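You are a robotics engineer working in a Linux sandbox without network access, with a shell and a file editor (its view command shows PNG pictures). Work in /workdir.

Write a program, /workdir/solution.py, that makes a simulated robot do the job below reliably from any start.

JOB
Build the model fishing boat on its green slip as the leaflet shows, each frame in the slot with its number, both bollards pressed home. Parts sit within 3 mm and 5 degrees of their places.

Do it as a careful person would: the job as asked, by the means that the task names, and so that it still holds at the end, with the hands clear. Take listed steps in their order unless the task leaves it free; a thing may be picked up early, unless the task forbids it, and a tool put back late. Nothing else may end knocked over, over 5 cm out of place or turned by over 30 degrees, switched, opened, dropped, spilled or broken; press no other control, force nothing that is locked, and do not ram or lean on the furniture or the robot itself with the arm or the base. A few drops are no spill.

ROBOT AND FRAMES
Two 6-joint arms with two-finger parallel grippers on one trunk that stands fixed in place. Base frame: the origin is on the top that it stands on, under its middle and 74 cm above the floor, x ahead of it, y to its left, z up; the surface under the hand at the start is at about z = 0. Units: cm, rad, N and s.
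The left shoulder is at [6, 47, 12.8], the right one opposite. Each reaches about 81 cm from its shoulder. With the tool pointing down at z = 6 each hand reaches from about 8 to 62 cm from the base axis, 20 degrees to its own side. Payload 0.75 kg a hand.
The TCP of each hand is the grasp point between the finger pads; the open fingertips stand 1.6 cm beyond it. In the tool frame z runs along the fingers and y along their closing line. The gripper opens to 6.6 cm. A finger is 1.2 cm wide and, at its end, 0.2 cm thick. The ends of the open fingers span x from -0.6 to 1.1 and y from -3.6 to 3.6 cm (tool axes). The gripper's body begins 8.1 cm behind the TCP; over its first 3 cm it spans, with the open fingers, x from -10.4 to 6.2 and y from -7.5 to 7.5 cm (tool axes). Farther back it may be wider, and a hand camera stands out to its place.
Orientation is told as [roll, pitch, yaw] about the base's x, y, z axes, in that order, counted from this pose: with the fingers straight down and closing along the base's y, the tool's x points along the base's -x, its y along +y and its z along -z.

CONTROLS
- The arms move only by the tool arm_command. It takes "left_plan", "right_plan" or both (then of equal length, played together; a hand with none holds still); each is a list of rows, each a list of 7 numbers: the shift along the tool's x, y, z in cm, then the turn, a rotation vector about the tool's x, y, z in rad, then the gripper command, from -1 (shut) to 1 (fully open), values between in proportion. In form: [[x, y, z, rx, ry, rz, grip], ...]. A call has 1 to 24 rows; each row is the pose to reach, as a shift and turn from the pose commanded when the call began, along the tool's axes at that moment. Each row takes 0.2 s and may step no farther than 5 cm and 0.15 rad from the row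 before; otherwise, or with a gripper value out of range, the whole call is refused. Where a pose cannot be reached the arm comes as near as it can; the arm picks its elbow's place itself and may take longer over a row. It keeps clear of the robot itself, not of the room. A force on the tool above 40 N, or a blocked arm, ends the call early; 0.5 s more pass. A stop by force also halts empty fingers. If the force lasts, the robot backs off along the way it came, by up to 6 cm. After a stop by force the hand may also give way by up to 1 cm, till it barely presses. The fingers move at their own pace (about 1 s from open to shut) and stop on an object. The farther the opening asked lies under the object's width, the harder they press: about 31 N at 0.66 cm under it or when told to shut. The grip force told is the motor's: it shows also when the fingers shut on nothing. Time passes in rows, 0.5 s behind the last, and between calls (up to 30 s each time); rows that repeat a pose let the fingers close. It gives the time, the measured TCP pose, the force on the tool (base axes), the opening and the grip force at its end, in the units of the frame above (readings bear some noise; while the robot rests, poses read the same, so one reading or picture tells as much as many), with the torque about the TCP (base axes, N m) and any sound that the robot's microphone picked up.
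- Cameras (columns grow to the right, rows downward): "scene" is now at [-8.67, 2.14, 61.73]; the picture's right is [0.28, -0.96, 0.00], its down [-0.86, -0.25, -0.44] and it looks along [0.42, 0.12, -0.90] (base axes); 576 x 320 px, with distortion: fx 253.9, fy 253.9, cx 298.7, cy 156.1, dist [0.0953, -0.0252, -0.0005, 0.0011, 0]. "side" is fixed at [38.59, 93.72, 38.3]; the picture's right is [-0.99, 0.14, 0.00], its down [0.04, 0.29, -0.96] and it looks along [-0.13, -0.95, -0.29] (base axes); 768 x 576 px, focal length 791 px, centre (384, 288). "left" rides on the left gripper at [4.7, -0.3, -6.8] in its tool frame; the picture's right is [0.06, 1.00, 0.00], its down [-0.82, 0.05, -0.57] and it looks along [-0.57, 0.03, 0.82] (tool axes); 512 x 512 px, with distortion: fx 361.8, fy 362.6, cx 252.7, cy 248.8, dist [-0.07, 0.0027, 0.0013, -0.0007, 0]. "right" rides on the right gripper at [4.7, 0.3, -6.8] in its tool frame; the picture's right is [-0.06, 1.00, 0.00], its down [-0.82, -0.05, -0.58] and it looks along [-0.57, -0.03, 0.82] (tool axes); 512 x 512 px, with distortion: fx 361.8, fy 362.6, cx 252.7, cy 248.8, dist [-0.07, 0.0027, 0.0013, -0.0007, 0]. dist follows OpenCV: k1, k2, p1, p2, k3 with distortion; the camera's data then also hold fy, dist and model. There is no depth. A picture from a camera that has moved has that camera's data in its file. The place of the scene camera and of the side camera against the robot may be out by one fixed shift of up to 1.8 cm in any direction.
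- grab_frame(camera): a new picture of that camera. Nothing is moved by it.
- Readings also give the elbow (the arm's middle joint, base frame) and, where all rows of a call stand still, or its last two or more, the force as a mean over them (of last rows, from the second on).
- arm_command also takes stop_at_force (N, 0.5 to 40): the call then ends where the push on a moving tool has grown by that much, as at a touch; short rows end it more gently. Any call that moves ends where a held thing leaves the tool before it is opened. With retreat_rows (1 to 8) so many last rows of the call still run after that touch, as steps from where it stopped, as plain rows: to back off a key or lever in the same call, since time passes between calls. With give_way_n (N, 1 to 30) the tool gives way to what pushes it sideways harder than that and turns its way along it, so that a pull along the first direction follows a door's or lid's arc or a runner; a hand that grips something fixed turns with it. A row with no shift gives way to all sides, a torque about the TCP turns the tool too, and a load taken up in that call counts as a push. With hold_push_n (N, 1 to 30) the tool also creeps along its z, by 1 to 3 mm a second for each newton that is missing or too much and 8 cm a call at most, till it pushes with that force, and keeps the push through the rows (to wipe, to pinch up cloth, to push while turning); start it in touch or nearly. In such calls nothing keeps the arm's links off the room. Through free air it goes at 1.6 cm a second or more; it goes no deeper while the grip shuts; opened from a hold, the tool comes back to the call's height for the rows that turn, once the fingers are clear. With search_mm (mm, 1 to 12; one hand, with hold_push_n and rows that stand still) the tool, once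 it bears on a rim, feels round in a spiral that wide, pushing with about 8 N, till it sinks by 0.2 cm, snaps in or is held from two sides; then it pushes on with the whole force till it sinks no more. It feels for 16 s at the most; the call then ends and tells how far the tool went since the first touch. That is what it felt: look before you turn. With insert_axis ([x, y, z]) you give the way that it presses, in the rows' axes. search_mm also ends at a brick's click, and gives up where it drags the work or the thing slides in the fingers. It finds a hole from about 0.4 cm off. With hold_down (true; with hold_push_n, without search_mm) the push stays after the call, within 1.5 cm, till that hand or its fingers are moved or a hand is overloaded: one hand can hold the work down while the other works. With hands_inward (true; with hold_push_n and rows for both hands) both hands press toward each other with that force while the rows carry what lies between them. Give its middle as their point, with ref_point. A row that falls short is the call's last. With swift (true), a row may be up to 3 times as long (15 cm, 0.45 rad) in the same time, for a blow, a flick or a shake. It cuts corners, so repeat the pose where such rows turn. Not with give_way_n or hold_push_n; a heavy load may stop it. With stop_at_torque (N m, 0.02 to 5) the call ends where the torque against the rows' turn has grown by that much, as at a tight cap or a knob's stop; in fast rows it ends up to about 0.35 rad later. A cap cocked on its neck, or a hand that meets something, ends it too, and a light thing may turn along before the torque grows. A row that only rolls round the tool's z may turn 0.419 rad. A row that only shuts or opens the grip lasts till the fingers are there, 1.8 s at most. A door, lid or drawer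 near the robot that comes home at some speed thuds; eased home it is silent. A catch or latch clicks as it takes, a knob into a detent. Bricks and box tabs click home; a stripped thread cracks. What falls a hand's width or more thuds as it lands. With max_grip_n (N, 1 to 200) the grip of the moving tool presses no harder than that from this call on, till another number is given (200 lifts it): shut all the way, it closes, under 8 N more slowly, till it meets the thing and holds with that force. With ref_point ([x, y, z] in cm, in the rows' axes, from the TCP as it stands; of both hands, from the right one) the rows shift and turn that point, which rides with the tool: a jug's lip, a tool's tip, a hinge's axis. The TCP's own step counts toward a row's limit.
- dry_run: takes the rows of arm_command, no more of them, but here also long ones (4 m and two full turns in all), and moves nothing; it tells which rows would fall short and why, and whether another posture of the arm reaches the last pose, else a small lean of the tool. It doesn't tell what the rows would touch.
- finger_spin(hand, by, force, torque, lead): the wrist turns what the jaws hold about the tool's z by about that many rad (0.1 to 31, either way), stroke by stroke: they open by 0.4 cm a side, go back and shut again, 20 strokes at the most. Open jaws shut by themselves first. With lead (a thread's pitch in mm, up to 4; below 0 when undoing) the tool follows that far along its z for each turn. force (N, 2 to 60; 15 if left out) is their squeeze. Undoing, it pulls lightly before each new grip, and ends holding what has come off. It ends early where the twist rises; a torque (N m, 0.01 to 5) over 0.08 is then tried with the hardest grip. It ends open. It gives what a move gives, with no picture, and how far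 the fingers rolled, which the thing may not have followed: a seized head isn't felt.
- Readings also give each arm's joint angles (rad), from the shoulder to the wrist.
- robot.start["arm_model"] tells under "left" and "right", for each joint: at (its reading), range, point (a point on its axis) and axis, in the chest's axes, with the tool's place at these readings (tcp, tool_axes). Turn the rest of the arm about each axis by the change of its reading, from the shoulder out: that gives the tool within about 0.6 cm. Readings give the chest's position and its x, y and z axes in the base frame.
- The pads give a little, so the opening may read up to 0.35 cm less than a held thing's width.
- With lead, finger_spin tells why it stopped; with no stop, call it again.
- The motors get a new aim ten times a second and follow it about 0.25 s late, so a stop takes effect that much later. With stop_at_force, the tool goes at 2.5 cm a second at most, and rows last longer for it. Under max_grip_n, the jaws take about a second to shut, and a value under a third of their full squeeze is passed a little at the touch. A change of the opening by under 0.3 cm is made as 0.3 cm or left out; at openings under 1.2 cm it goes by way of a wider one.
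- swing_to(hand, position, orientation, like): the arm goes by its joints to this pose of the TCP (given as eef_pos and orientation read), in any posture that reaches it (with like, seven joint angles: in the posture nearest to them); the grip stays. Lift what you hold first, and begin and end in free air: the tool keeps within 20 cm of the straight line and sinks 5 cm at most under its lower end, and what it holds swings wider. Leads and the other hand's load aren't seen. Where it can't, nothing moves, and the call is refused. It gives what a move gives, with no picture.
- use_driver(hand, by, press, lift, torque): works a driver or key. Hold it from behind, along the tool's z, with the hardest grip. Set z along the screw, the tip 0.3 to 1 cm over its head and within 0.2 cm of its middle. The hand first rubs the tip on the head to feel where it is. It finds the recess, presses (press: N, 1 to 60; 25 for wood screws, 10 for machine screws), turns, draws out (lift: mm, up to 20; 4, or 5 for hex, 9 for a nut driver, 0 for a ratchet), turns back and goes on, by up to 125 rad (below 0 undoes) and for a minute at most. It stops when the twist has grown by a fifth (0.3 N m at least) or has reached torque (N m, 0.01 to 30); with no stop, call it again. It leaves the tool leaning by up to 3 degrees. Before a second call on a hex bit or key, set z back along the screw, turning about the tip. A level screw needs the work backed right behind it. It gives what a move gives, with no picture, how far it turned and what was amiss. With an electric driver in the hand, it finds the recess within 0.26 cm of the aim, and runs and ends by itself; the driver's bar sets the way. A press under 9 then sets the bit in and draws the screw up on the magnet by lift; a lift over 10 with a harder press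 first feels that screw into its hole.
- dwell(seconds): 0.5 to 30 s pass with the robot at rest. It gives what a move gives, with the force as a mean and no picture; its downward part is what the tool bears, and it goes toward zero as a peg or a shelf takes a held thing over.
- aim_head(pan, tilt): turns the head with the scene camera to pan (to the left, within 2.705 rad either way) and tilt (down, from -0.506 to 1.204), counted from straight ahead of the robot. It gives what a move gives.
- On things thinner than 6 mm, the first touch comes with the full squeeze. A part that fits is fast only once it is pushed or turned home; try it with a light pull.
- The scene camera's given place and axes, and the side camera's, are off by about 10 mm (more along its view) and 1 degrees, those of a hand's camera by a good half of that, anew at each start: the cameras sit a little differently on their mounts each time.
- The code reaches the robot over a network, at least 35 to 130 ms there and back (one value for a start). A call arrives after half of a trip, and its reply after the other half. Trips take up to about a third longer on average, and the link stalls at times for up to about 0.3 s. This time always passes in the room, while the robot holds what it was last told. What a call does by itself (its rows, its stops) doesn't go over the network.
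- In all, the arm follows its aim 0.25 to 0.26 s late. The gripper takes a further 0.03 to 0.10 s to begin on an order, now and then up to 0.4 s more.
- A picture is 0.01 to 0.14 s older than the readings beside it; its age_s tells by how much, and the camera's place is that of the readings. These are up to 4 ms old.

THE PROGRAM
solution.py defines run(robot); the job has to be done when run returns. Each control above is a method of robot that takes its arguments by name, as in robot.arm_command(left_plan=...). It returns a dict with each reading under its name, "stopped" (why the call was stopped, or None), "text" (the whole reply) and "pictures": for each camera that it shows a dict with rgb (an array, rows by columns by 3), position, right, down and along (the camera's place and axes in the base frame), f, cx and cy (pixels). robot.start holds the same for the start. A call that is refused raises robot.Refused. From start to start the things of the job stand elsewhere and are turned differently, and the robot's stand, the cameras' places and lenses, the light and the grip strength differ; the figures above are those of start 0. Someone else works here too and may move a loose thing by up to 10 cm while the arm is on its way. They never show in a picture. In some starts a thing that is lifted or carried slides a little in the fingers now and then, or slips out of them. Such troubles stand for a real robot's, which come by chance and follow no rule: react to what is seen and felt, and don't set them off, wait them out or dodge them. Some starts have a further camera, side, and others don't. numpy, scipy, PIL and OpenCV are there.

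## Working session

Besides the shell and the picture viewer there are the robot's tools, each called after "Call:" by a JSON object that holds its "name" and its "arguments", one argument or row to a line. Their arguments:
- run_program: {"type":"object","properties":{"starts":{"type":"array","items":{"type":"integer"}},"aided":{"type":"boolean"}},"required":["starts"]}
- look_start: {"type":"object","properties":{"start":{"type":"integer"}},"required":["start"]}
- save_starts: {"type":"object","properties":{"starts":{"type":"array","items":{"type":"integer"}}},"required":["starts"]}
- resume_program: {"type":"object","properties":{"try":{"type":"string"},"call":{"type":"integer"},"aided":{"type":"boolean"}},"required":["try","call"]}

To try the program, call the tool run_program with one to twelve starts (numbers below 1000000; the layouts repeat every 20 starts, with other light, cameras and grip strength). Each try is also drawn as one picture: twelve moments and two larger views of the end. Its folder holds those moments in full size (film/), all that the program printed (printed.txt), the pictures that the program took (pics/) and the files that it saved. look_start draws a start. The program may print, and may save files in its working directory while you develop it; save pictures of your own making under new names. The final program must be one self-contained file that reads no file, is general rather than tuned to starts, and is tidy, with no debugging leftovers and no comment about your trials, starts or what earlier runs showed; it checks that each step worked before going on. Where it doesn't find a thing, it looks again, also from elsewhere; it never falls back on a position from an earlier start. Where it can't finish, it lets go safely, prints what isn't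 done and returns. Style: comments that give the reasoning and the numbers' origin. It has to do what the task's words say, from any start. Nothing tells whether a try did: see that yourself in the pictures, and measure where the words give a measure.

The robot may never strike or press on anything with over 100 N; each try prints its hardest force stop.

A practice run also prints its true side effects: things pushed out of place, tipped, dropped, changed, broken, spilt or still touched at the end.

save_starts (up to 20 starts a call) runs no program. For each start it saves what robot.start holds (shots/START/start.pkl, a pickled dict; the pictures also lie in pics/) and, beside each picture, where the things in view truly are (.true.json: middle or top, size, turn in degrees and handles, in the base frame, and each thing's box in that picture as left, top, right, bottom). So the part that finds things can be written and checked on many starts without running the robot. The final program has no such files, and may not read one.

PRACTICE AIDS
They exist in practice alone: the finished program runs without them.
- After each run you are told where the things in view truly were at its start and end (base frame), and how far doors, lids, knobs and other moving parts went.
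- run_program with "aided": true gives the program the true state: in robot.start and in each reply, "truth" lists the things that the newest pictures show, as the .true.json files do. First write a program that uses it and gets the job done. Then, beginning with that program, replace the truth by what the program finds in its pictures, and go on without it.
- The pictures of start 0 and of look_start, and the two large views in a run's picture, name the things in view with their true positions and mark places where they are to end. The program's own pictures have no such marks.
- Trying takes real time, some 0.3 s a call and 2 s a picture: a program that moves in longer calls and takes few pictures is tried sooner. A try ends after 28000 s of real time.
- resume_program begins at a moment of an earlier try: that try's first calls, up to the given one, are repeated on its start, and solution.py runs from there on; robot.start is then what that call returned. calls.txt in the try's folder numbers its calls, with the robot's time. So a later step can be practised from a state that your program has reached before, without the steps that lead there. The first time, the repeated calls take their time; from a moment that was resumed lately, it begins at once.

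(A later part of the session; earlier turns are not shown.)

Call:
{"name": "run_program", "arguments": {
  "starts": [0,1,2,3,4,8,11,13,18,19]
}}

```text
start 0: the program crashed; ended at 26 s after 13 calls; force stops 0; side effects: none; picture: runs/017_start0/film.png
truly, at the start (base frame, cm): boat keel middle [46.3, 4.9, 5.4], turned -90.0 degrees; red dot frame middle [25.7, 38.5, 3.5], turned 0.0 degrees; orange dot frame middle [41.3, 38.5, 3.5], turned 0.0 degrees; yellow dot frame middle [30.9, 38.5, 3.5], turned 0.0 degrees; green dot frame middle [46.5, 38.5, 3.5], turned 0.0 degrees; blue dot frame middle [36.1, 38.5, 3.5], turned 0.0 degrees; purple dot frame middle [20.5, 38.5, 3.5], turned 0.0 degrees; deck stringer middle [35.5, 25.8, 2.2], turned 0.0 degrees; deck stringer middle [35.5, 29.4, 2.2], turned 0.0 degrees; boat deck middle [36.7, 5.0, 2.7], turned -90.0 degrees; white wheelhouse middle [42.0, -19.1, 3.0], turned -109.0 degrees; wheelhouse roof middle [29.7, -28.7, 1.5], turned 3.0 degrees; hatch cover middle [50.5, -34.6, 1.2], turned 1.0 degrees; boat funnel middle [36.8, -26.6, 3.8], turned -56.0 degrees; tall mast middle [25.0, -17.5, 7.2], turned -90.0 degrees; short mast middle [25.0, -22.5, 5.4], turned -90.0 degrees
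truly, at the end (base frame, cm): boat keel middle [46.3, 4.9, 5.4], turned -90.0 degrees; red dot frame middle [25.7, 38.5, 3.5], turned 0.0 degrees; orange dot frame middle [41.3, 38.5, 3.5], turned 0.0 degrees; yellow dot frame middle [30.9, 38.5, 3.5], turned 0.0 degrees; green dot frame middle [46.5, 38.5, 3.5], turned 0.0 degrees; blue dot frame middle [36.1, 38.5, 3.5], turned 0.0 degrees; purple dot frame middle [20.5, 38.5, 3.5], turned 0.0 degrees; deck stringer middle [35.5, 25.8, 2.2], turned 0.0 degrees; deck stringer middle [35.5, 29.4, 2.2], turned 0.0 degrees; boat deck middle [36.7, 5.0, 2.7], turned -90.0 degrees; white wheelhouse middle [42.0, -19.1, 3.0], turned -109.0 degrees; wheelhouse roof middle [29.7, -28.7, 1.5], turned 3.0 degrees; hatch cover middle [50.5, -34.6, 1.2], turned 1.0 degrees; boat funnel middle [36.8, -26.6, 3.8], turned -56.0 degrees; tall mast middle [25.0, -17.5, 7.2], turned -90.0 degrees; short mast middle [25.0, -22.5, 5.4], turned -90.0 degrees
  [0 r ] jump 9.3 
  [1 r ] jump 3.0 
  [2 r ] jump 1.6 keel:0.35/26
  [3 r ] jump 0.4 
Traceback (most recent call last):
  File "solution.py", line 8, in run
    for k in range(4): s.overlook(['right'],cells,odds)
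                       ~~~~~~~~~~^^^^^^^^^^^^^^^^^^^^^^
  File "/workdir/src/job.py", line 130, in overlook
    self.travel(hand, q)
    ~~~~~~~~~~~^^^^^^^^^
  File "/workdir/src/job.py", line 57, in travel
    self.arms[hand].follow(way, 2.0 if b.held(hand) else 3.0)
    ~~~~~~~~~~~~~~~~~~~~~~^^^^^^^^^^^^^^^^^^^^^^^^^^^^^^^^^^^
  File "/workdir/src/arm.py", line 67, in follow
    self.play(list(np.column_stack([np.interp(at, length, column) for column in chain.T])))
    ~~~~~~~~~^^^^^^^^^^^^^^^^^^^^^^^^^^^^^^^^^^^^^^^^^^^^^^^^^^^^^^^^^^^^^^^^^^^^^^^^^^^^^^
  File "/workdir/src/arm.py", line 55, in play
    raise Trouble(f"the {self.hand} arm stopped short: {self.reply['stopped']}")
arm.Trouble: the right arm stopped short: stopped in row 11 (right hand): the arm was blocked (forearm on something outside); the commanded pose is now the measured one

start 1: the program ran to its end; ended at 30 s after 16 calls; force stops 0; side effects: none; picture: runs/017_start1/film.png
truly, at the start (base frame, cm): boat keel middle [51.3, -5.1, 5.4], turned -90.0 degrees; red dot frame middle [30.7, 28.5, 3.5], turned 0.0 degrees; orange dot frame middle [46.3, 28.5, 3.5], turned 0.0 degrees; yellow dot frame middle [35.9, 28.5, 3.5], turned 0.0 degrees; green dot frame middle [51.5, 28.5, 3.5], turned 0.0 degrees; blue dot frame middle [41.1, 28.5, 3.5], turned 0.0 degrees; purple dot frame middle [25.5, 28.5, 3.5], turned 0.0 degrees; deck stringer middle [40.5, 15.8, 2.2], turned 0.0 degrees; deck stringer middle [40.5, 19.4, 2.2], turned 0.0 degrees; boat deck middle [41.7, -5.0, 2.7], turned -90.0 degrees; white wheelhouse middle [36.7, -38.8, 3.0], turned -14.0 degrees; wheelhouse roof middle [49.5, -39.6, 2.1], turned -105.0 degrees; hatch cover middle [49.2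, -28.6, 1.5], turned 146.0 degrees; boat funnel middle [52.9, -46.9, 3.8], turned 30.0 degrees; tall mast middle [30.0, -27.5, 7.2], turned -90.0 degrees; short mast middle [30.0, -32.5, 5.4], turned -90.0 degrees
truly, at the end (base frame, cm): boat keel middle [51.3, -5.1, 5.4], turned -90.0 degrees; red dot frame middle [30.7, 28.5, 3.5], turned 0.0 degrees; orange dot frame middle [46.3, 28.5, 3.5], turned 0.0 degrees; yellow dot frame middle [35.9, 28.5, 3.5], turned 0.0 degrees; green dot frame middle [51.5, 28.5, 3.5], turned 0.0 degrees; blue dot frame middle [41.1, 28.5, 3.5], turned 0.0 degrees; purple dot frame middle [25.5, 28.5, 3.5], turned 0.0 degrees; deck stringer middle [40.5, 15.8, 2.2], turned 0.0 degrees; deck stringer middle [40.5, 19.4, 2.2], turned 0.0 degrees; boat deck middle [41.7, -5.0, 2.7], turned -90.0 degrees; white wheelhouse middle [36.7, -38.8, 3.0], turned -14.0 degrees; wheelhouse roof middle [49.5, -39.6, 2.1], turned -105.0 degrees; hatch cover middle [49.2, -28.6, 1.5], turned 146.0 degrees; boat funnel middle [52.9, -46.9, 3.8], turned 30.0 degrees; tall mast middle [30.0, -27.5, 7.2], turned -90.0 degrees; short mast middle [30.0, -32.5, 5.4], turned -90.0 degrees

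start 2: the program crashed; ended at 21 s after 13 calls; force stops 0; side effects: none; picture: runs/017_start2/film.png
truly, at the start (base frame, cm): boat keel middle [51.3, -5.1, 5.4], turned -90.0 degrees; red dot frame middle [30.7, 28.5, 3.5], turned 0.0 degrees; orange dot frame middle [46.3, 28.5, 3.5], turned 0.0 degrees; yellow dot frame middle [35.9, 28.5, 3.5], turned 0.0 degrees; green dot frame middle [51.5, 28.5, 3.5], turned 0.0 degrees; blue dot frame middle [41.1, 28.5, 3.5], turned 0.0 degrees; purple dot frame middle [25.5, 28.5, 3.5], turned 0.0 degrees; deck stringer middle [40.5, 15.8, 2.2], turned 0.0 degrees; deck stringer middle [40.5, 19.4, 2.2], turned 0.0 degrees; boat deck middle [41.7, -5.0, 2.7], turned -90.0 degrees; white wheelhouse middle [46.8, -27.2, 3.0], turned 0.0 degrees; wheelhouse roof middle [43.9, -48.4, 1.2], turned -11.0 degrees; hatch cover middle [34.7, -32.8, 1.5], turned 83.0 degrees; boat funnel middle [52.5, -40.7, 3.8], turned 44.0 degrees; tall mast middle [30.0, -27.5, 7.2], turned -90.0 degrees; short mast middle [30.0, -32.5, 5.4], turned -90.0 degrees
truly, at the end (base frame, cm): boat keel middle [51.3, -5.1, 5.4], turned -90.0 degrees; red dot frame middle [30.7, 28.5, 3.5], turned 0.0 degrees; orange dot frame middle [46.3, 28.5, 3.5], turned 0.0 degrees; yellow dot frame middle [35.9, 28.5, 3.5], turned 0.0 degrees; green dot frame middle [51.5, 28.5, 3.5], turned 0.0 degrees; blue dot frame middle [41.1, 28.5, 3.5], turned 0.0 degrees; purple dot frame middle [25.5, 28.5, 3.5], turned 0.0 degrees; deck stringer middle [40.5, 15.8, 2.2], turned 0.0 degrees; deck stringer middle [40.5, 19.4, 2.2], turned 0.0 degrees; boat deck middle [41.7, -5.0, 2.7], turned -90.0 degrees; white wheelhouse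 middle [46.8, -27.2, 3.0], turned 0.0 degrees; wheelhouse roof middle [43.9, -48.4, 1.2], turned -11.0 degrees; hatch cover middle [34.7, -32.8, 1.5], turned 83.0 degrees; boat funnel middle [52.5, -40.7, 3.8], turned 44.0 degrees; tall mast middle [30.0, -27.5, 7.2], turned -90.0 degrees; short mast middle [30.0, -32.5, 5.4], turned -90.0 degrees
  [0 r ] jump 11.4 
  [1 r ] jump 0.1 
  [2 r ] jump 1.2 
  [3 r ] jump 0.6 
Traceback (most recent call last):
  File "solution.py", line 8, in run
    for k in range(4): s.overlook(['right'],cells,odds)
                       ~~~~~~~~~~^^^^^^^^^^^^^^^^^^^^^^
  File "/workdir/src/job.py", line 130, in overlook
    self.travel(hand, q)
    ~~~~~~~~~~~^^^^^^^^^
  File "/workdir/src/job.py", line 57, in travel
    self.arms[hand].follow(way, 2.0 if b.held(hand) else 3.0)
    ~~~~~~~~~~~~~~~~~~~~~~^^^^^^^^^^^^^^^^^^^^^^^^^^^^^^^^^^^
  File "/workdir/src/arm.py", line 67, in follow
    self.play(list(np.column_stack([np.interp(at, length, column) for column in chain.T])))
    ~~~~~~~~~^^^^^^^^^^^^^^^^^^^^^^^^^^^^^^^^^^^^^^^^^^^^^^^^^^^^^^^^^^^^^^^^^^^^^^^^^^^^^^
  File "/workdir/src/arm.py", line 55, in play
    raise Trouble(f"the {self.hand} arm stopped short: {self.reply['stopped']}")
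arm.Trouble: the right arm stopped short: stopped in row 7 (right hand): the arm was blocked (forearm on something outside); the commanded pose is now the measured one

start 3: the program ran to its end; ended at 28 s after 16 calls; force stops 0; side effects: none; picture: runs/017_start3/film.png
truly, at the start (base frame, cm): boat keel middle [46.3, -10.1, 5.4], turned -90.0 degrees; red dot frame middle [25.7, 23.5, 3.5], turned 0.0 degrees; orange dot frame middle [41.3, 23.5, 3.5], turned 0.0 degrees; yellow dot frame middle [30.9, 23.5, 3.5], turned 0.0 degrees; green dot frame middle [46.5, 23.5, 3.5], turned 0.0 degrees; blue dot frame middle [36.1, 23.5, 3.5], turned 0.0 degrees; purple dot frame middle [20.5, 23.5, 3.5], turned 0.0 degrees; deck stringer middle [35.5, 10.8, 2.2], turned 0.0 degrees; deck stringer middle [35.5, 14.4, 2.2], turned 0.0 degrees; boat deck middle [36.7, -10.0, 2.7], turned -90.0 degrees; white wheelhouse middle [43.5, -34.5, 3.0], turned -90.0 degrees; wheelhouse roof middle [41.3, -49.7, 1.5], turned 90.0 degrees; hatch cover middle [31.3, -39.3, 1.5], turned 171.0 degrees; boat funnel middle [30.3, -47.1, 3.8], turned 175.0 degrees; tall mast middle [25.0, -32.5, 7.2], turned -90.0 degrees; short mast middle [25.0, -37.5, 5.4], turned -90.0 degrees
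truly, at the end (base frame, cm): boat keel middle [46.3, -10.1, 5.4], turned -90.0 degrees; red dot frame middle [25.7, 23.5, 3.5], turned 0.0 degrees; orange dot frame middle [41.3, 23.5, 3.5], turned 0.0 degrees; yellow dot frame middle [30.9, 23.5, 3.5], turned 0.0 degrees; green dot frame middle [46.5, 23.5, 3.5], turned 0.0 degrees; blue dot frame middle [36.1, 23.5, 3.5], turned 0.0 degrees; purple dot frame middle [20.5, 23.5, 3.5], turned 0.0 degrees; deck stringer middle [35.5, 10.8, 2.2], turned 0.0 degrees; deck stringer middle [35.5, 14.4, 2.2], turned 0.0 degrees; boat deck middle [36.7, -10.0, 2.7], turned -90.0 degrees; white wheelhouse middle [43.5, -34.5, 3.0], turned -90.0 degrees; wheelhouse roof middle [41.3, -49.7, 1.5], turned 90.0 degrees; hatch cover middle [31.3, -39.3, 1.5], turned 171.0 degrees; boat funnel middle [30.3, -47.1, 3.8], turned 175.0 degrees; tall mast middle [25.0, -32.5, 7.2], turned -90.0 degrees; short mast middle [25.0, -37.5, 5.4], turned -90.0 degrees

start 4: the program ran to its end; ended at 33 s after 17 calls; force stops 0; side effects: none; picture: runs/017_start4/film.png
truly, at the start (base frame, cm): boat keel middle [51.3, -10.1, 5.4], turned -90.0 degrees; red dot frame middle [30.7, 23.5, 3.5], turned 0.0 degrees; orange dot frame middle [46.3, 23.5, 3.5], turned 0.0 degrees; yellow dot frame middle [35.9, 23.5, 3.5], turned 0.0 degrees; green dot frame middle [51.5, 23.5, 3.5], turned 0.0 degrees; blue dot frame middle [41.1, 23.5, 3.5], turned 0.0 degrees; purple dot frame middle [25.5, 23.5, 3.5], turned 0.0 degrees; deck stringer middle [40.5, 10.8, 2.2], turned 0.0 degrees; deck stringer middle [40.5, 14.4, 2.2], turned 0.0 degrees; boat deck middle [41.7, -10.0, 2.7], turned -90.0 degrees;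 white wheelhouse middle [48.4, -36.6, 3.0], turned 98.0 degrees; wheelhouse roof middle [39.0, -43.9, 1.5], turned -112.0 degrees; hatch cover middle [51.5, -46.9, 1.8], turned 100.0 degrees; boat funnel middle [35.5, -51.4, 3.8], turned 80.0 degrees; tall mast middle [30.0, -32.5, 7.2], turned -90.0 degrees; short mast middle [30.0, -37.5, 5.4], turned -90.0 degrees
truly, at the end (base frame, cm): boat keel middle [51.3, -10.1, 5.4], turned -90.0 degrees; red dot frame middle [30.7, 23.5, 3.5], turned 0.0 degrees; orange dot frame middle [46.3, 23.5, 3.5], turned 0.0 degrees; yellow dot frame middle [35.9, 23.5, 3.5], turned 0.0 degrees; green dot frame middle [51.5, 23.5, 3.5], turned 0.0 degrees; blue dot frame middle [41.1, 23.5, 3.5], turned 0.0 degrees; purple dot frame middle [25.5, 23.5, 3.5], turned 0.0 degrees; deck stringer middle [40.5, 10.8, 2.2], turned 0.0 degrees; deck stringer middle [40.5, 14.4, 2.2], turned 0.0 degrees; boat deck middle [41.7, -10.0, 2.7], turned -90.0 degrees; white wheelhouse middle [48.4, -36.6, 3.0], turned 98.0 degrees; wheelhouse roof middle [39.0, -43.9, 1.5], turned -112.0 degrees; hatch cover middle [51.5, -46.9, 1.8], turned 100.0 degrees; boat funnel middle [35.5, -51.4, 3.8], turned 80.0 degrees; tall mast middle [30.0, -32.5, 7.2], turned -90.0 degrees; short mast middle [30.0, -37.5, 5.4], turned -90.0 degrees

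start 8: the program ran to its end; ended at 39 s after 17 calls; force stops 0; side effects: none; picture: runs/017_start8/film.png
truly, at the start (base frame, cm): boat keel middle [51.3, 4.9, 5.4], turned -90.0 degrees; red dot frame middle [30.7, 38.5, 3.5], turned 0.0 degrees; orange dot frame middle [46.3, 38.5, 3.5], turned 0.0 degrees; yellow dot frame middle [35.9, 38.5, 3.5], turned 0.0 degrees; green dot frame middle [51.5, 38.5, 3.5], turned 0.0 degrees; blue dot frame middle [41.1, 38.5, 3.5], turned 0.0 degrees; purple dot frame middle [25.5, 38.5, 3.5], turned 0.0 degrees; deck stringer middle [40.5, 25.8, 2.2], turned 0.0 degrees; deck stringer middle [40.5, 29.4, 2.2], turned 0.0 degrees; boat deck middle [41.7, 5.0, 2.7], turned -90.0 degrees; white wheelhouse middle [48.5, -19.5, 3.0], turned -90.0 degrees; wheelhouse roof middle [39.0, -20.6, 2.1], turned -27.0 degrees; hatch cover middle [35.4, -35.5, 1.5], turned 113.0 degrees; boat funnel middle [42.7, -40.7, 1.0], turned -176.0 degrees; tall mast middle [30.0, -17.5, 7.2], turned -90.0 degrees; short mast middle [30.0, -22.5, 5.4], turned -90.0 degrees
truly, at the end (base frame, cm): boat keel middle [51.3, 4.9, 5.4], turned -90.0 degrees; red dot frame middle [30.7, 38.5, 3.5], turned 0.0 degrees; orange dot frame middle [46.3, 38.5, 3.5], turned 0.0 degrees; yellow dot frame middle [35.9, 38.5, 3.5], turned 0.0 degrees; green dot frame middle [51.5, 38.5, 3.5], turned 0.0 degrees; blue dot frame middle [41.1, 38.5, 3.5], turned 0.0 degrees; purple dot frame middle [25.5, 38.5, 3.5], turned 0.0 degrees; deck stringer middle [40.5, 25.8, 2.2], turned 0.0 degrees; deck stringer middle [40.5, 29.4, 2.2], turned 0.0 degrees; boat deck middle [41.7, 5.0, 2.7], turned -90.0 degrees; white wheelhouse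 middle [48.5, -19.5, 3.0], turned -90.0 degrees; wheelhouse roof middle [39.0, -20.6, 2.1], turned -27.0 degrees; hatch cover middle [35.4, -35.5, 1.5], turned 113.0 degrees; boat funnel middle [42.7, -40.7, 1.0], turned -176.0 degrees; tall mast middle [30.0, -17.5, 7.2], turned -90.0 degrees; short mast middle [30.0, -22.5, 5.4], turned -90.0 degrees

start 11: the program crashed; ended at 29 s after 14 calls; force stops 0; side effects: none; picture: runs/017_start11/film.png
truly, at the start (base frame, cm): boat keel middle [51.3, -5.1, 5.4], turned -90.0 degrees; red dot frame middle [30.7, 28.5, 3.5], turned 0.0 degrees; orange dot frame middle [46.3, 28.5, 3.5], turned 0.0 degrees; yellow dot frame middle [35.9, 28.5, 3.5], turned 0.0 degrees; green dot frame middle [51.5, 28.5, 3.5], turned 0.0 degrees; blue dot frame middle [41.1, 28.5, 3.5], turned 0.0 degrees; purple dot frame middle [25.5, 28.5, 3.5], turned 0.0 degrees; deck stringer middle [40.5, 15.8, 2.2], turned 0.0 degrees; deck stringer middle [40.5, 19.4, 2.2], turned 0.0 degrees; boat deck middle [41.7, -5.0, 2.7], turned -90.0 degrees; white wheelhouse middle [40.3, -40.8, 3.0], turned -78.0 degrees; wheelhouse roof middle [53.2, -48.2, 1.1], turned 1.0 degrees; hatch cover middle [52.2, -29.8, 1.5], turned 127.0 degrees; boat funnel middle [41.7, -50.0, 1.0], turned -5.0 degrees; tall mast middle [30.0, -27.5, 7.2], turned -90.0 degrees; short mast middle [30.0, -32.5, 5.4], turned -90.0 degrees
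truly, at the end (base frame, cm): boat keel middle [51.3, -5.1, 5.4], turned -90.0 degrees; red dot frame middle [30.7, 28.5, 3.5], turned 0.0 degrees; orange dot frame middle [46.3, 28.5, 3.5], turned 0.0 degrees; yellow dot frame middle [35.9, 28.5, 3.5], turned 0.0 degrees; green dot frame middle [51.5, 28.5, 3.5], turned 0.0 degrees; blue dot frame middle [41.1, 28.5, 3.5], turned 0.0 degrees; purple dot frame middle [25.5, 28.5, 3.5], turned 0.0 degrees; deck stringer middle [40.5, 15.8, 2.2], turned 0.0 degrees; deck stringer middle [40.5, 19.4, 2.2], turned 0.0 degrees; boat deck middle [41.7, -5.0, 2.7], turned -90.0 degrees; white wheelhouse middle [40.3, -40.8, 3.0], turned -78.0 degrees; wheelhouse roof middle [53.2, -48.2, 1.1], turned 1.0 degrees; hatch cover middle [52.2, -29.8, 1.5], turned 127.0 degrees; boat funnel middle [41.7, -50.0, 1.0], turned -5.0 degrees; tall mast middle [30.0, -27.5, 7.2], turned -90.0 degrees; short mast middle [30.0, -32.5, 5.4], turned -90.0 degrees
  [0 r ] jump 22.0 
  [1 r ] jump 3.2 
  [2 r ] jump 2.0 keel:0.38/29
  [3 r ] jump 1.0 
Traceback (most recent call last):
  File "solution.py", line 8, in run
    for k in range(4): s.overlook(['right'],cells,odds)
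                       ~~~~~~~~~~^^^^^^^^^^^^^^^^^^^^^^
  File "/workdir/src/job.py", line 130, in overlook
    self.travel(hand, q)
    ~~~~~~~~~~~^^^^^^^^^
  File "/workdir/src/job.py", line 57, in travel
    self.arms[hand].follow(way, 2.0 if b.held(hand) else 3.0)
    ~~~~~~~~~~~~~~~~~~~~~~^^^^^^^^^^^^^^^^^^^^^^^^^^^^^^^^^^^
  File "/workdir/src/arm.py", line 67, in follow
    self.play(list(np.column_stack([np.interp(at, length, column) for column in chain.T])))
    ~~~~~~~~~^^^^^^^^^^^^^^^^^^^^^^^^^^^^^^^^^^^^^^^^^^^^^^^^^^^^^^^^^^^^^^^^^^^^^^^^^^^^^^
  File "/workdir/src/arm.py", line 55, in play
    raise Trouble(f"the {self.hand} arm stopped short: {self.reply['stopped']}")
arm.Trouble: the right arm stopped short: None

start 13: the program ran to its end; ended at 40 s after 17 calls; force stops 0; side effects: none; picture: runs/017_start13/film.png
truly, at the start (base frame, cm): boat keel middle [51.3, -0.1, 5.4], turned -90.0 degrees; red dot frame middle [30.7, 33.5, 3.5], turned 0.0 degrees; orange dot frame middle [46.3, 33.5, 3.5], turned 0.0 degrees; yellow dot frame middle [35.9, 33.5, 3.5], turned 0.0 degrees; green dot frame middle [51.5, 33.5, 3.5], turned 0.0 degrees; blue dot frame middle [41.1, 33.5, 3.5], turned 0.0 degrees; purple dot frame middle [25.5, 33.5, 3.5], turned 0.0 degrees; deck stringer middle [40.5, 20.8, 2.2], turned 0.0 degrees; deck stringer middle [40.5, 24.4, 2.2], turned 0.0 degrees; boat deck middle [41.7, 0.0, 2.7], turned -90.0 degrees; white wheelhouse middle [46.0, -24.9, 3.0], turned -15.0 degrees; wheelhouse roof middle [39.4, -43.0, 1.3], turned 100.0 degrees; hatch cover middle [36.7, -28.7, 1.5], turned 41.0 degrees; boat funnel middle [53.0, -45.4, 1.0], turned -179.0 degrees; tall mast middle [30.0, -22.5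, 7.2], turned -90.0 degrees; short mast middle [30.0, -27.5, 5.4], turned -90.0 degrees
truly, at the end (base frame, cm): boat keel middle [51.3, -0.1, 5.4], turned -90.0 degrees; red dot frame middle [30.7, 33.5, 3.5], turned 0.0 degrees; orange dot frame middle [46.3, 33.5, 3.5], turned 0.0 degrees; yellow dot frame middle [35.9, 33.5, 3.5], turned 0.0 degrees; green dot frame middle [51.5, 33.5, 3.5], turned 0.0 degrees; blue dot frame middle [41.1, 33.5, 3.5], turned 0.0 degrees; purple dot frame middle [25.5, 33.5, 3.5], turned 0.0 degrees; deck stringer middle [40.5, 20.8, 2.2], turned 0.0 degrees; deck stringer middle [40.5, 24.4, 2.2], turned 0.0 degrees; boat deck middle [41.7, 0.0, 2.7], turned -90.0 degrees; white wheelhouse middle [46.0, -24.9, 3.0], turned -15.0 degrees; wheelhouse roof middle [39.4, -43.0, 1.3], turned 100.0 degrees; hatch cover middle [36.7, -28.7, 1.5], turned 41.0 degrees; boat funnel middle [53.0, -45.4, 1.0], turned -179.0 degrees; tall mast middle [30.0, -22.5, 7.2], turned -90.0 degrees; short mast middle [30.0, -27.5, 5.4], turned -90.0 degrees

start 18: the program crashed; ended at 38 s after 14 calls; force stops 0; side effects: none; picture: runs/017_start18/film.png
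truly, at the start (base frame, cm): boat keel middle [46.3, -5.1, 5.4], turned -90.0 degrees; red dot frame middle [25.7, 28.5, 3.5], turned 0.0 degrees; orange dot frame middle [41.3, 28.5, 3.5], turned 0.0 degrees; yellow dot frame middle [30.9, 28.5, 3.5], turned 0.0 degrees; green dot frame middle [46.5, 28.5, 3.5], turned 0.0 degrees; blue dot frame middle [36.1, 28.5, 3.5], turned 0.0 degrees; purple dot frame middle [20.5, 28.5, 3.5], turned 0.0 degrees; deck stringer middle [35.5, 15.8, 2.2], turned 0.0 degrees; deck stringer middle [35.5, 19.4, 2.2], turned 0.0 degrees; boat deck middle [36.7, -5.0, 2.7], turned -90.0 degrees; white wheelhouse middle [46.5, -27.2, 3.0], turned 174.0 degrees; wheelhouse roof middle [30.9, -32.9, 1.8], turned 75.0 degrees; hatch cover middle [30.9, -42.7, 1.5], turned -88.0 degrees; boat funnel middle [28.9, -50.1, 1.0], turned 7.0 degrees; tall mast middle [25.0, -27.5, 7.2], turned -90.0 degrees; short mast middle [25.0, -32.5, 5.4], turned -90.0 degrees
truly, at the end (base frame, cm): boat keel middle [46.3, -5.1, 5.4], turned -90.0 degrees; red dot frame middle [25.7, 28.5, 3.5], turned 0.0 degrees; orange dot frame middle [41.3, 28.5, 3.5], turned 0.0 degrees; yellow dot frame middle [30.9, 28.5, 3.5], turned 0.0 degrees; green dot frame middle [46.5, 28.5, 3.5], turned 0.0 degrees; blue dot frame middle [36.1, 28.5, 3.5], turned 0.0 degrees; purple dot frame middle [20.5, 28.5, 3.5], turned 0.0 degrees; deck stringer middle [35.5, 15.8, 2.2], turned 0.0 degrees; deck stringer middle [35.5, 19.4, 2.2], turned 0.0 degrees; boat deck middle [36.7, -5.0, 2.7], turned -90.0 degrees; white wheelhouse middle [46.5, -27.2, 3.0], turned 174.0 degrees; wheelhouse roof middle [30.9, -32.9, 1.8], turned 75.0 degrees; hatch cover middle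 [30.9, -42.7, 1.5], turned -88.0 degrees; boat funnel middle [28.9, -50.1, 1.0], turned 7.0 degrees; tall mast middle [25.0, -27.5, 7.2], turned -90.0 degrees; short mast middle [25.0, -32.5, 5.4], turned -90.0 degrees
  [0 r ] jump 20.0 right finger -:0.11/99
  [1 r ] jump 5.1 right finger -:0.02/123
  [2 r ] jump 3.8 right finger -:0.10/125
  [3 r ] jump 3.1 right finger -:0.05/125
Traceback (most recent call last):
  File "solution.py", line 8, in run
    for k in range(4): s.overlook(['right'],cells,odds)
                       ~~~~~~~~~~^^^^^^^^^^^^^^^^^^^^^^
  File "/workdir/src/job.py", line 130, in overlook
    self.travel(hand, q)
    ~~~~~~~~~~~^^^^^^^^^
  File "/workdir/src/job.py", line 57, in travel
    self.arms[hand].follow(way, 2.0 if b.held(hand) else 3.0)
    ~~~~~~~~~~~~~~~~~~~~~~^^^^^^^^^^^^^^^^^^^^^^^^^^^^^^^^^^^
  File "/workdir/src/arm.py", line 67, in follow
    self.play(list(np.column_stack([np.interp(at, length, column) for column in chain.T])))
    ~~~~~~~~~^^^^^^^^^^^^^^^^^^^^^^^^^^^^^^^^^^^^^^^^^^^^^^^^^^^^^^^^^^^^^^^^^^^^^^^^^^^^^^
  File "/workdir/src/arm.py", line 55, in play
    raise Trouble(f"the {self.hand} arm stopped short: {self.reply['stopped']}")
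arm.Trouble: the right arm stopped short: stopped in row 20 (right hand): the arm was blocked (forearm on something outside); the commanded pose is now the measured one

start 19: the program ran to its end; ended at 34 s after 17 calls; force stops 0; side effects: none; picture: runs/017_start19/film.png
truly, at the start (base frame, cm): boat keel middle [51.3, 4.9, 5.4], turned -90.0 degrees; red dot frame middle [30.7, 38.5, 3.5], turned 0.0 degrees; orange dot frame middle [46.3, 38.5, 3.5], turned 0.0 degrees; yellow dot frame middle [35.9, 38.5, 3.5], turned 0.0 degrees; green dot frame middle [51.5, 38.5, 3.5], turned 0.0 degrees; blue dot frame middle [41.1, 38.5, 3.5], turned 0.0 degrees; purple dot frame middle [25.5, 38.5, 3.5], turned 0.0 degrees; deck stringer middle [40.5, 25.8, 2.2], turned 0.0 degrees; deck stringer middle [40.5, 29.4, 2.2], turned 0.0 degrees; boat deck middle [44.1, 4.7, 2.7], turned -90.0 degrees; white wheelhouse middle [48.5, -19.5, 3.0], turned -90.0 degrees; wheelhouse roof middle [41.0, -17.6, 2.0], turned 7.0 degrees; hatch cover middle [41.0, -36.9, 1.5], turned -132.0 degrees; boat funnel middle [41.6, -23.4, 3.8], turned -164.0 degrees; tall mast middle [30.0, -17.5, 7.2], turned -90.0 degrees; short mast middle [30.0, -22.5, 5.4], turned -90.0 degrees
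truly, at the end (base frame, cm): boat keel middle [51.3, 4.9, 5.4], turned -90.0 degrees; red dot frame middle [30.7, 38.5, 3.5], turned 0.0 degrees; orange dot frame middle [46.3, 38.5, 3.5], turned 0.0 degrees; yellow dot frame middle [35.9, 38.5, 3.5], turned 0.0 degrees; green dot frame middle [51.5, 38.5, 3.5], turned 0.0 degrees; blue dot frame middle [41.1, 38.5, 3.5], turned 0.0 degrees; purple dot frame middle [25.5, 38.5, 3.5], turned 0.0 degrees; deck stringer middle [40.5, 25.8, 2.2], turned 0.0 degrees; deck stringer middle [40.5, 29.4, 2.2], turned 0.0 degrees; boat deck middle [44.1, 4.7, 2.7], turned -90.0 degrees; white wheelhouse middle [48.5, -19.5, 3.0], turned -90.0 degrees; wheelhouse roof middle [41.0, -17.6, 2.0], turned 7.0 degrees; hatch cover middle [41.0, -36.9, 1.5], turned -132.0 degrees; boat funnel middle [41.6, -23.4, 3.8], turned -164.0 degrees; tall mast middle [30.0, -17.5, 7.2], turned -90.0 degrees; short mast middle [30.0, -22.5, 5.4], turned -90.0 degrees
```

```bash
cd /workdir && ls && wc -l src/*.py *.py && cat solution.py && ls runs | tail -20
```

```text
__pycache__
base0.py
batch.py
dfit.py
dims.json
dshow.py
dv.py
e1.py
ffit.py
fit.py
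hys.py
kfit.py
mock.py
mont.py
o
old
ortho.py
ov.py
pics
runs
sfm.py
sfm2.py
shape.py
shots
show.py
solution.py
src
start0
t1.py
t10.py
t11.py
t2.py
t3.py
t4.py
t5.py
t6.py
t7.py
t8.py
t9.py
v
zoom.py
    94 src/arm.py
   310 src/belief.py
    60 src/dev.py
   103 src/find.py
    98 src/grasp.py
   318 src/job.py
   144 src/kin.py
   160 src/kit.py
   123 src/mesh.py
   154 src/room.py
   221 src/sight.py
    26 base0.py
    29 batch.py
    34 dfit.py
     8 dshow.py
    12 dv.py
    12 e1.py
    36 ffit.py
    61 fit.py
    17 hys.py
    30 kfit.py
    47 mock.py
    11 mont.py
    18 ortho.py
     5 ov.py
    42 sfm.py
    28 sfm2.py
    27 shape.py
     5 show.py
    10 solution.py
     9 t1.py
    10 t10.py
    10 t11.py
    16 t2.py
    16 t3.py
    14 t4.py
    11 t5.py
     5 t6.py
    10 t7.py
    12 t8.py
    13 t9.py
    13 zoom.py
  2382 total
import sys; sys.path.insert(0,'/workdir/src')
from dev import *
def run(robot):
    s=Dev(robot); b=s.belief; t=time.time()
    s.begin()
    for name,far in (('deck',30),('tall mast',24)): s.inspect('right',name,distances=(far,far+6))
    cells=np.stack(np.meshgrid(np.arange(-14,32,2.),np.arange(-52,-6,2.),[.5]),-1).reshape(-1,3); odds=np.ones(len(cells))
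    for k in range(4): s.overlook(['right'],cells,odds)
    print(odds.mean(),time.time()-t,time.strftime('%X')); s.save('a')
    print(' \n'*1500)
007_start5
008_start5
009_start5
010_start5
011_start5
012_start5
013_start5
014_start5
015_start5
016_start5
017_start0
017_start1
017_start11
017_start13
017_start18
017_start19
017_start2
017_start3
017_start4
017_start8
```

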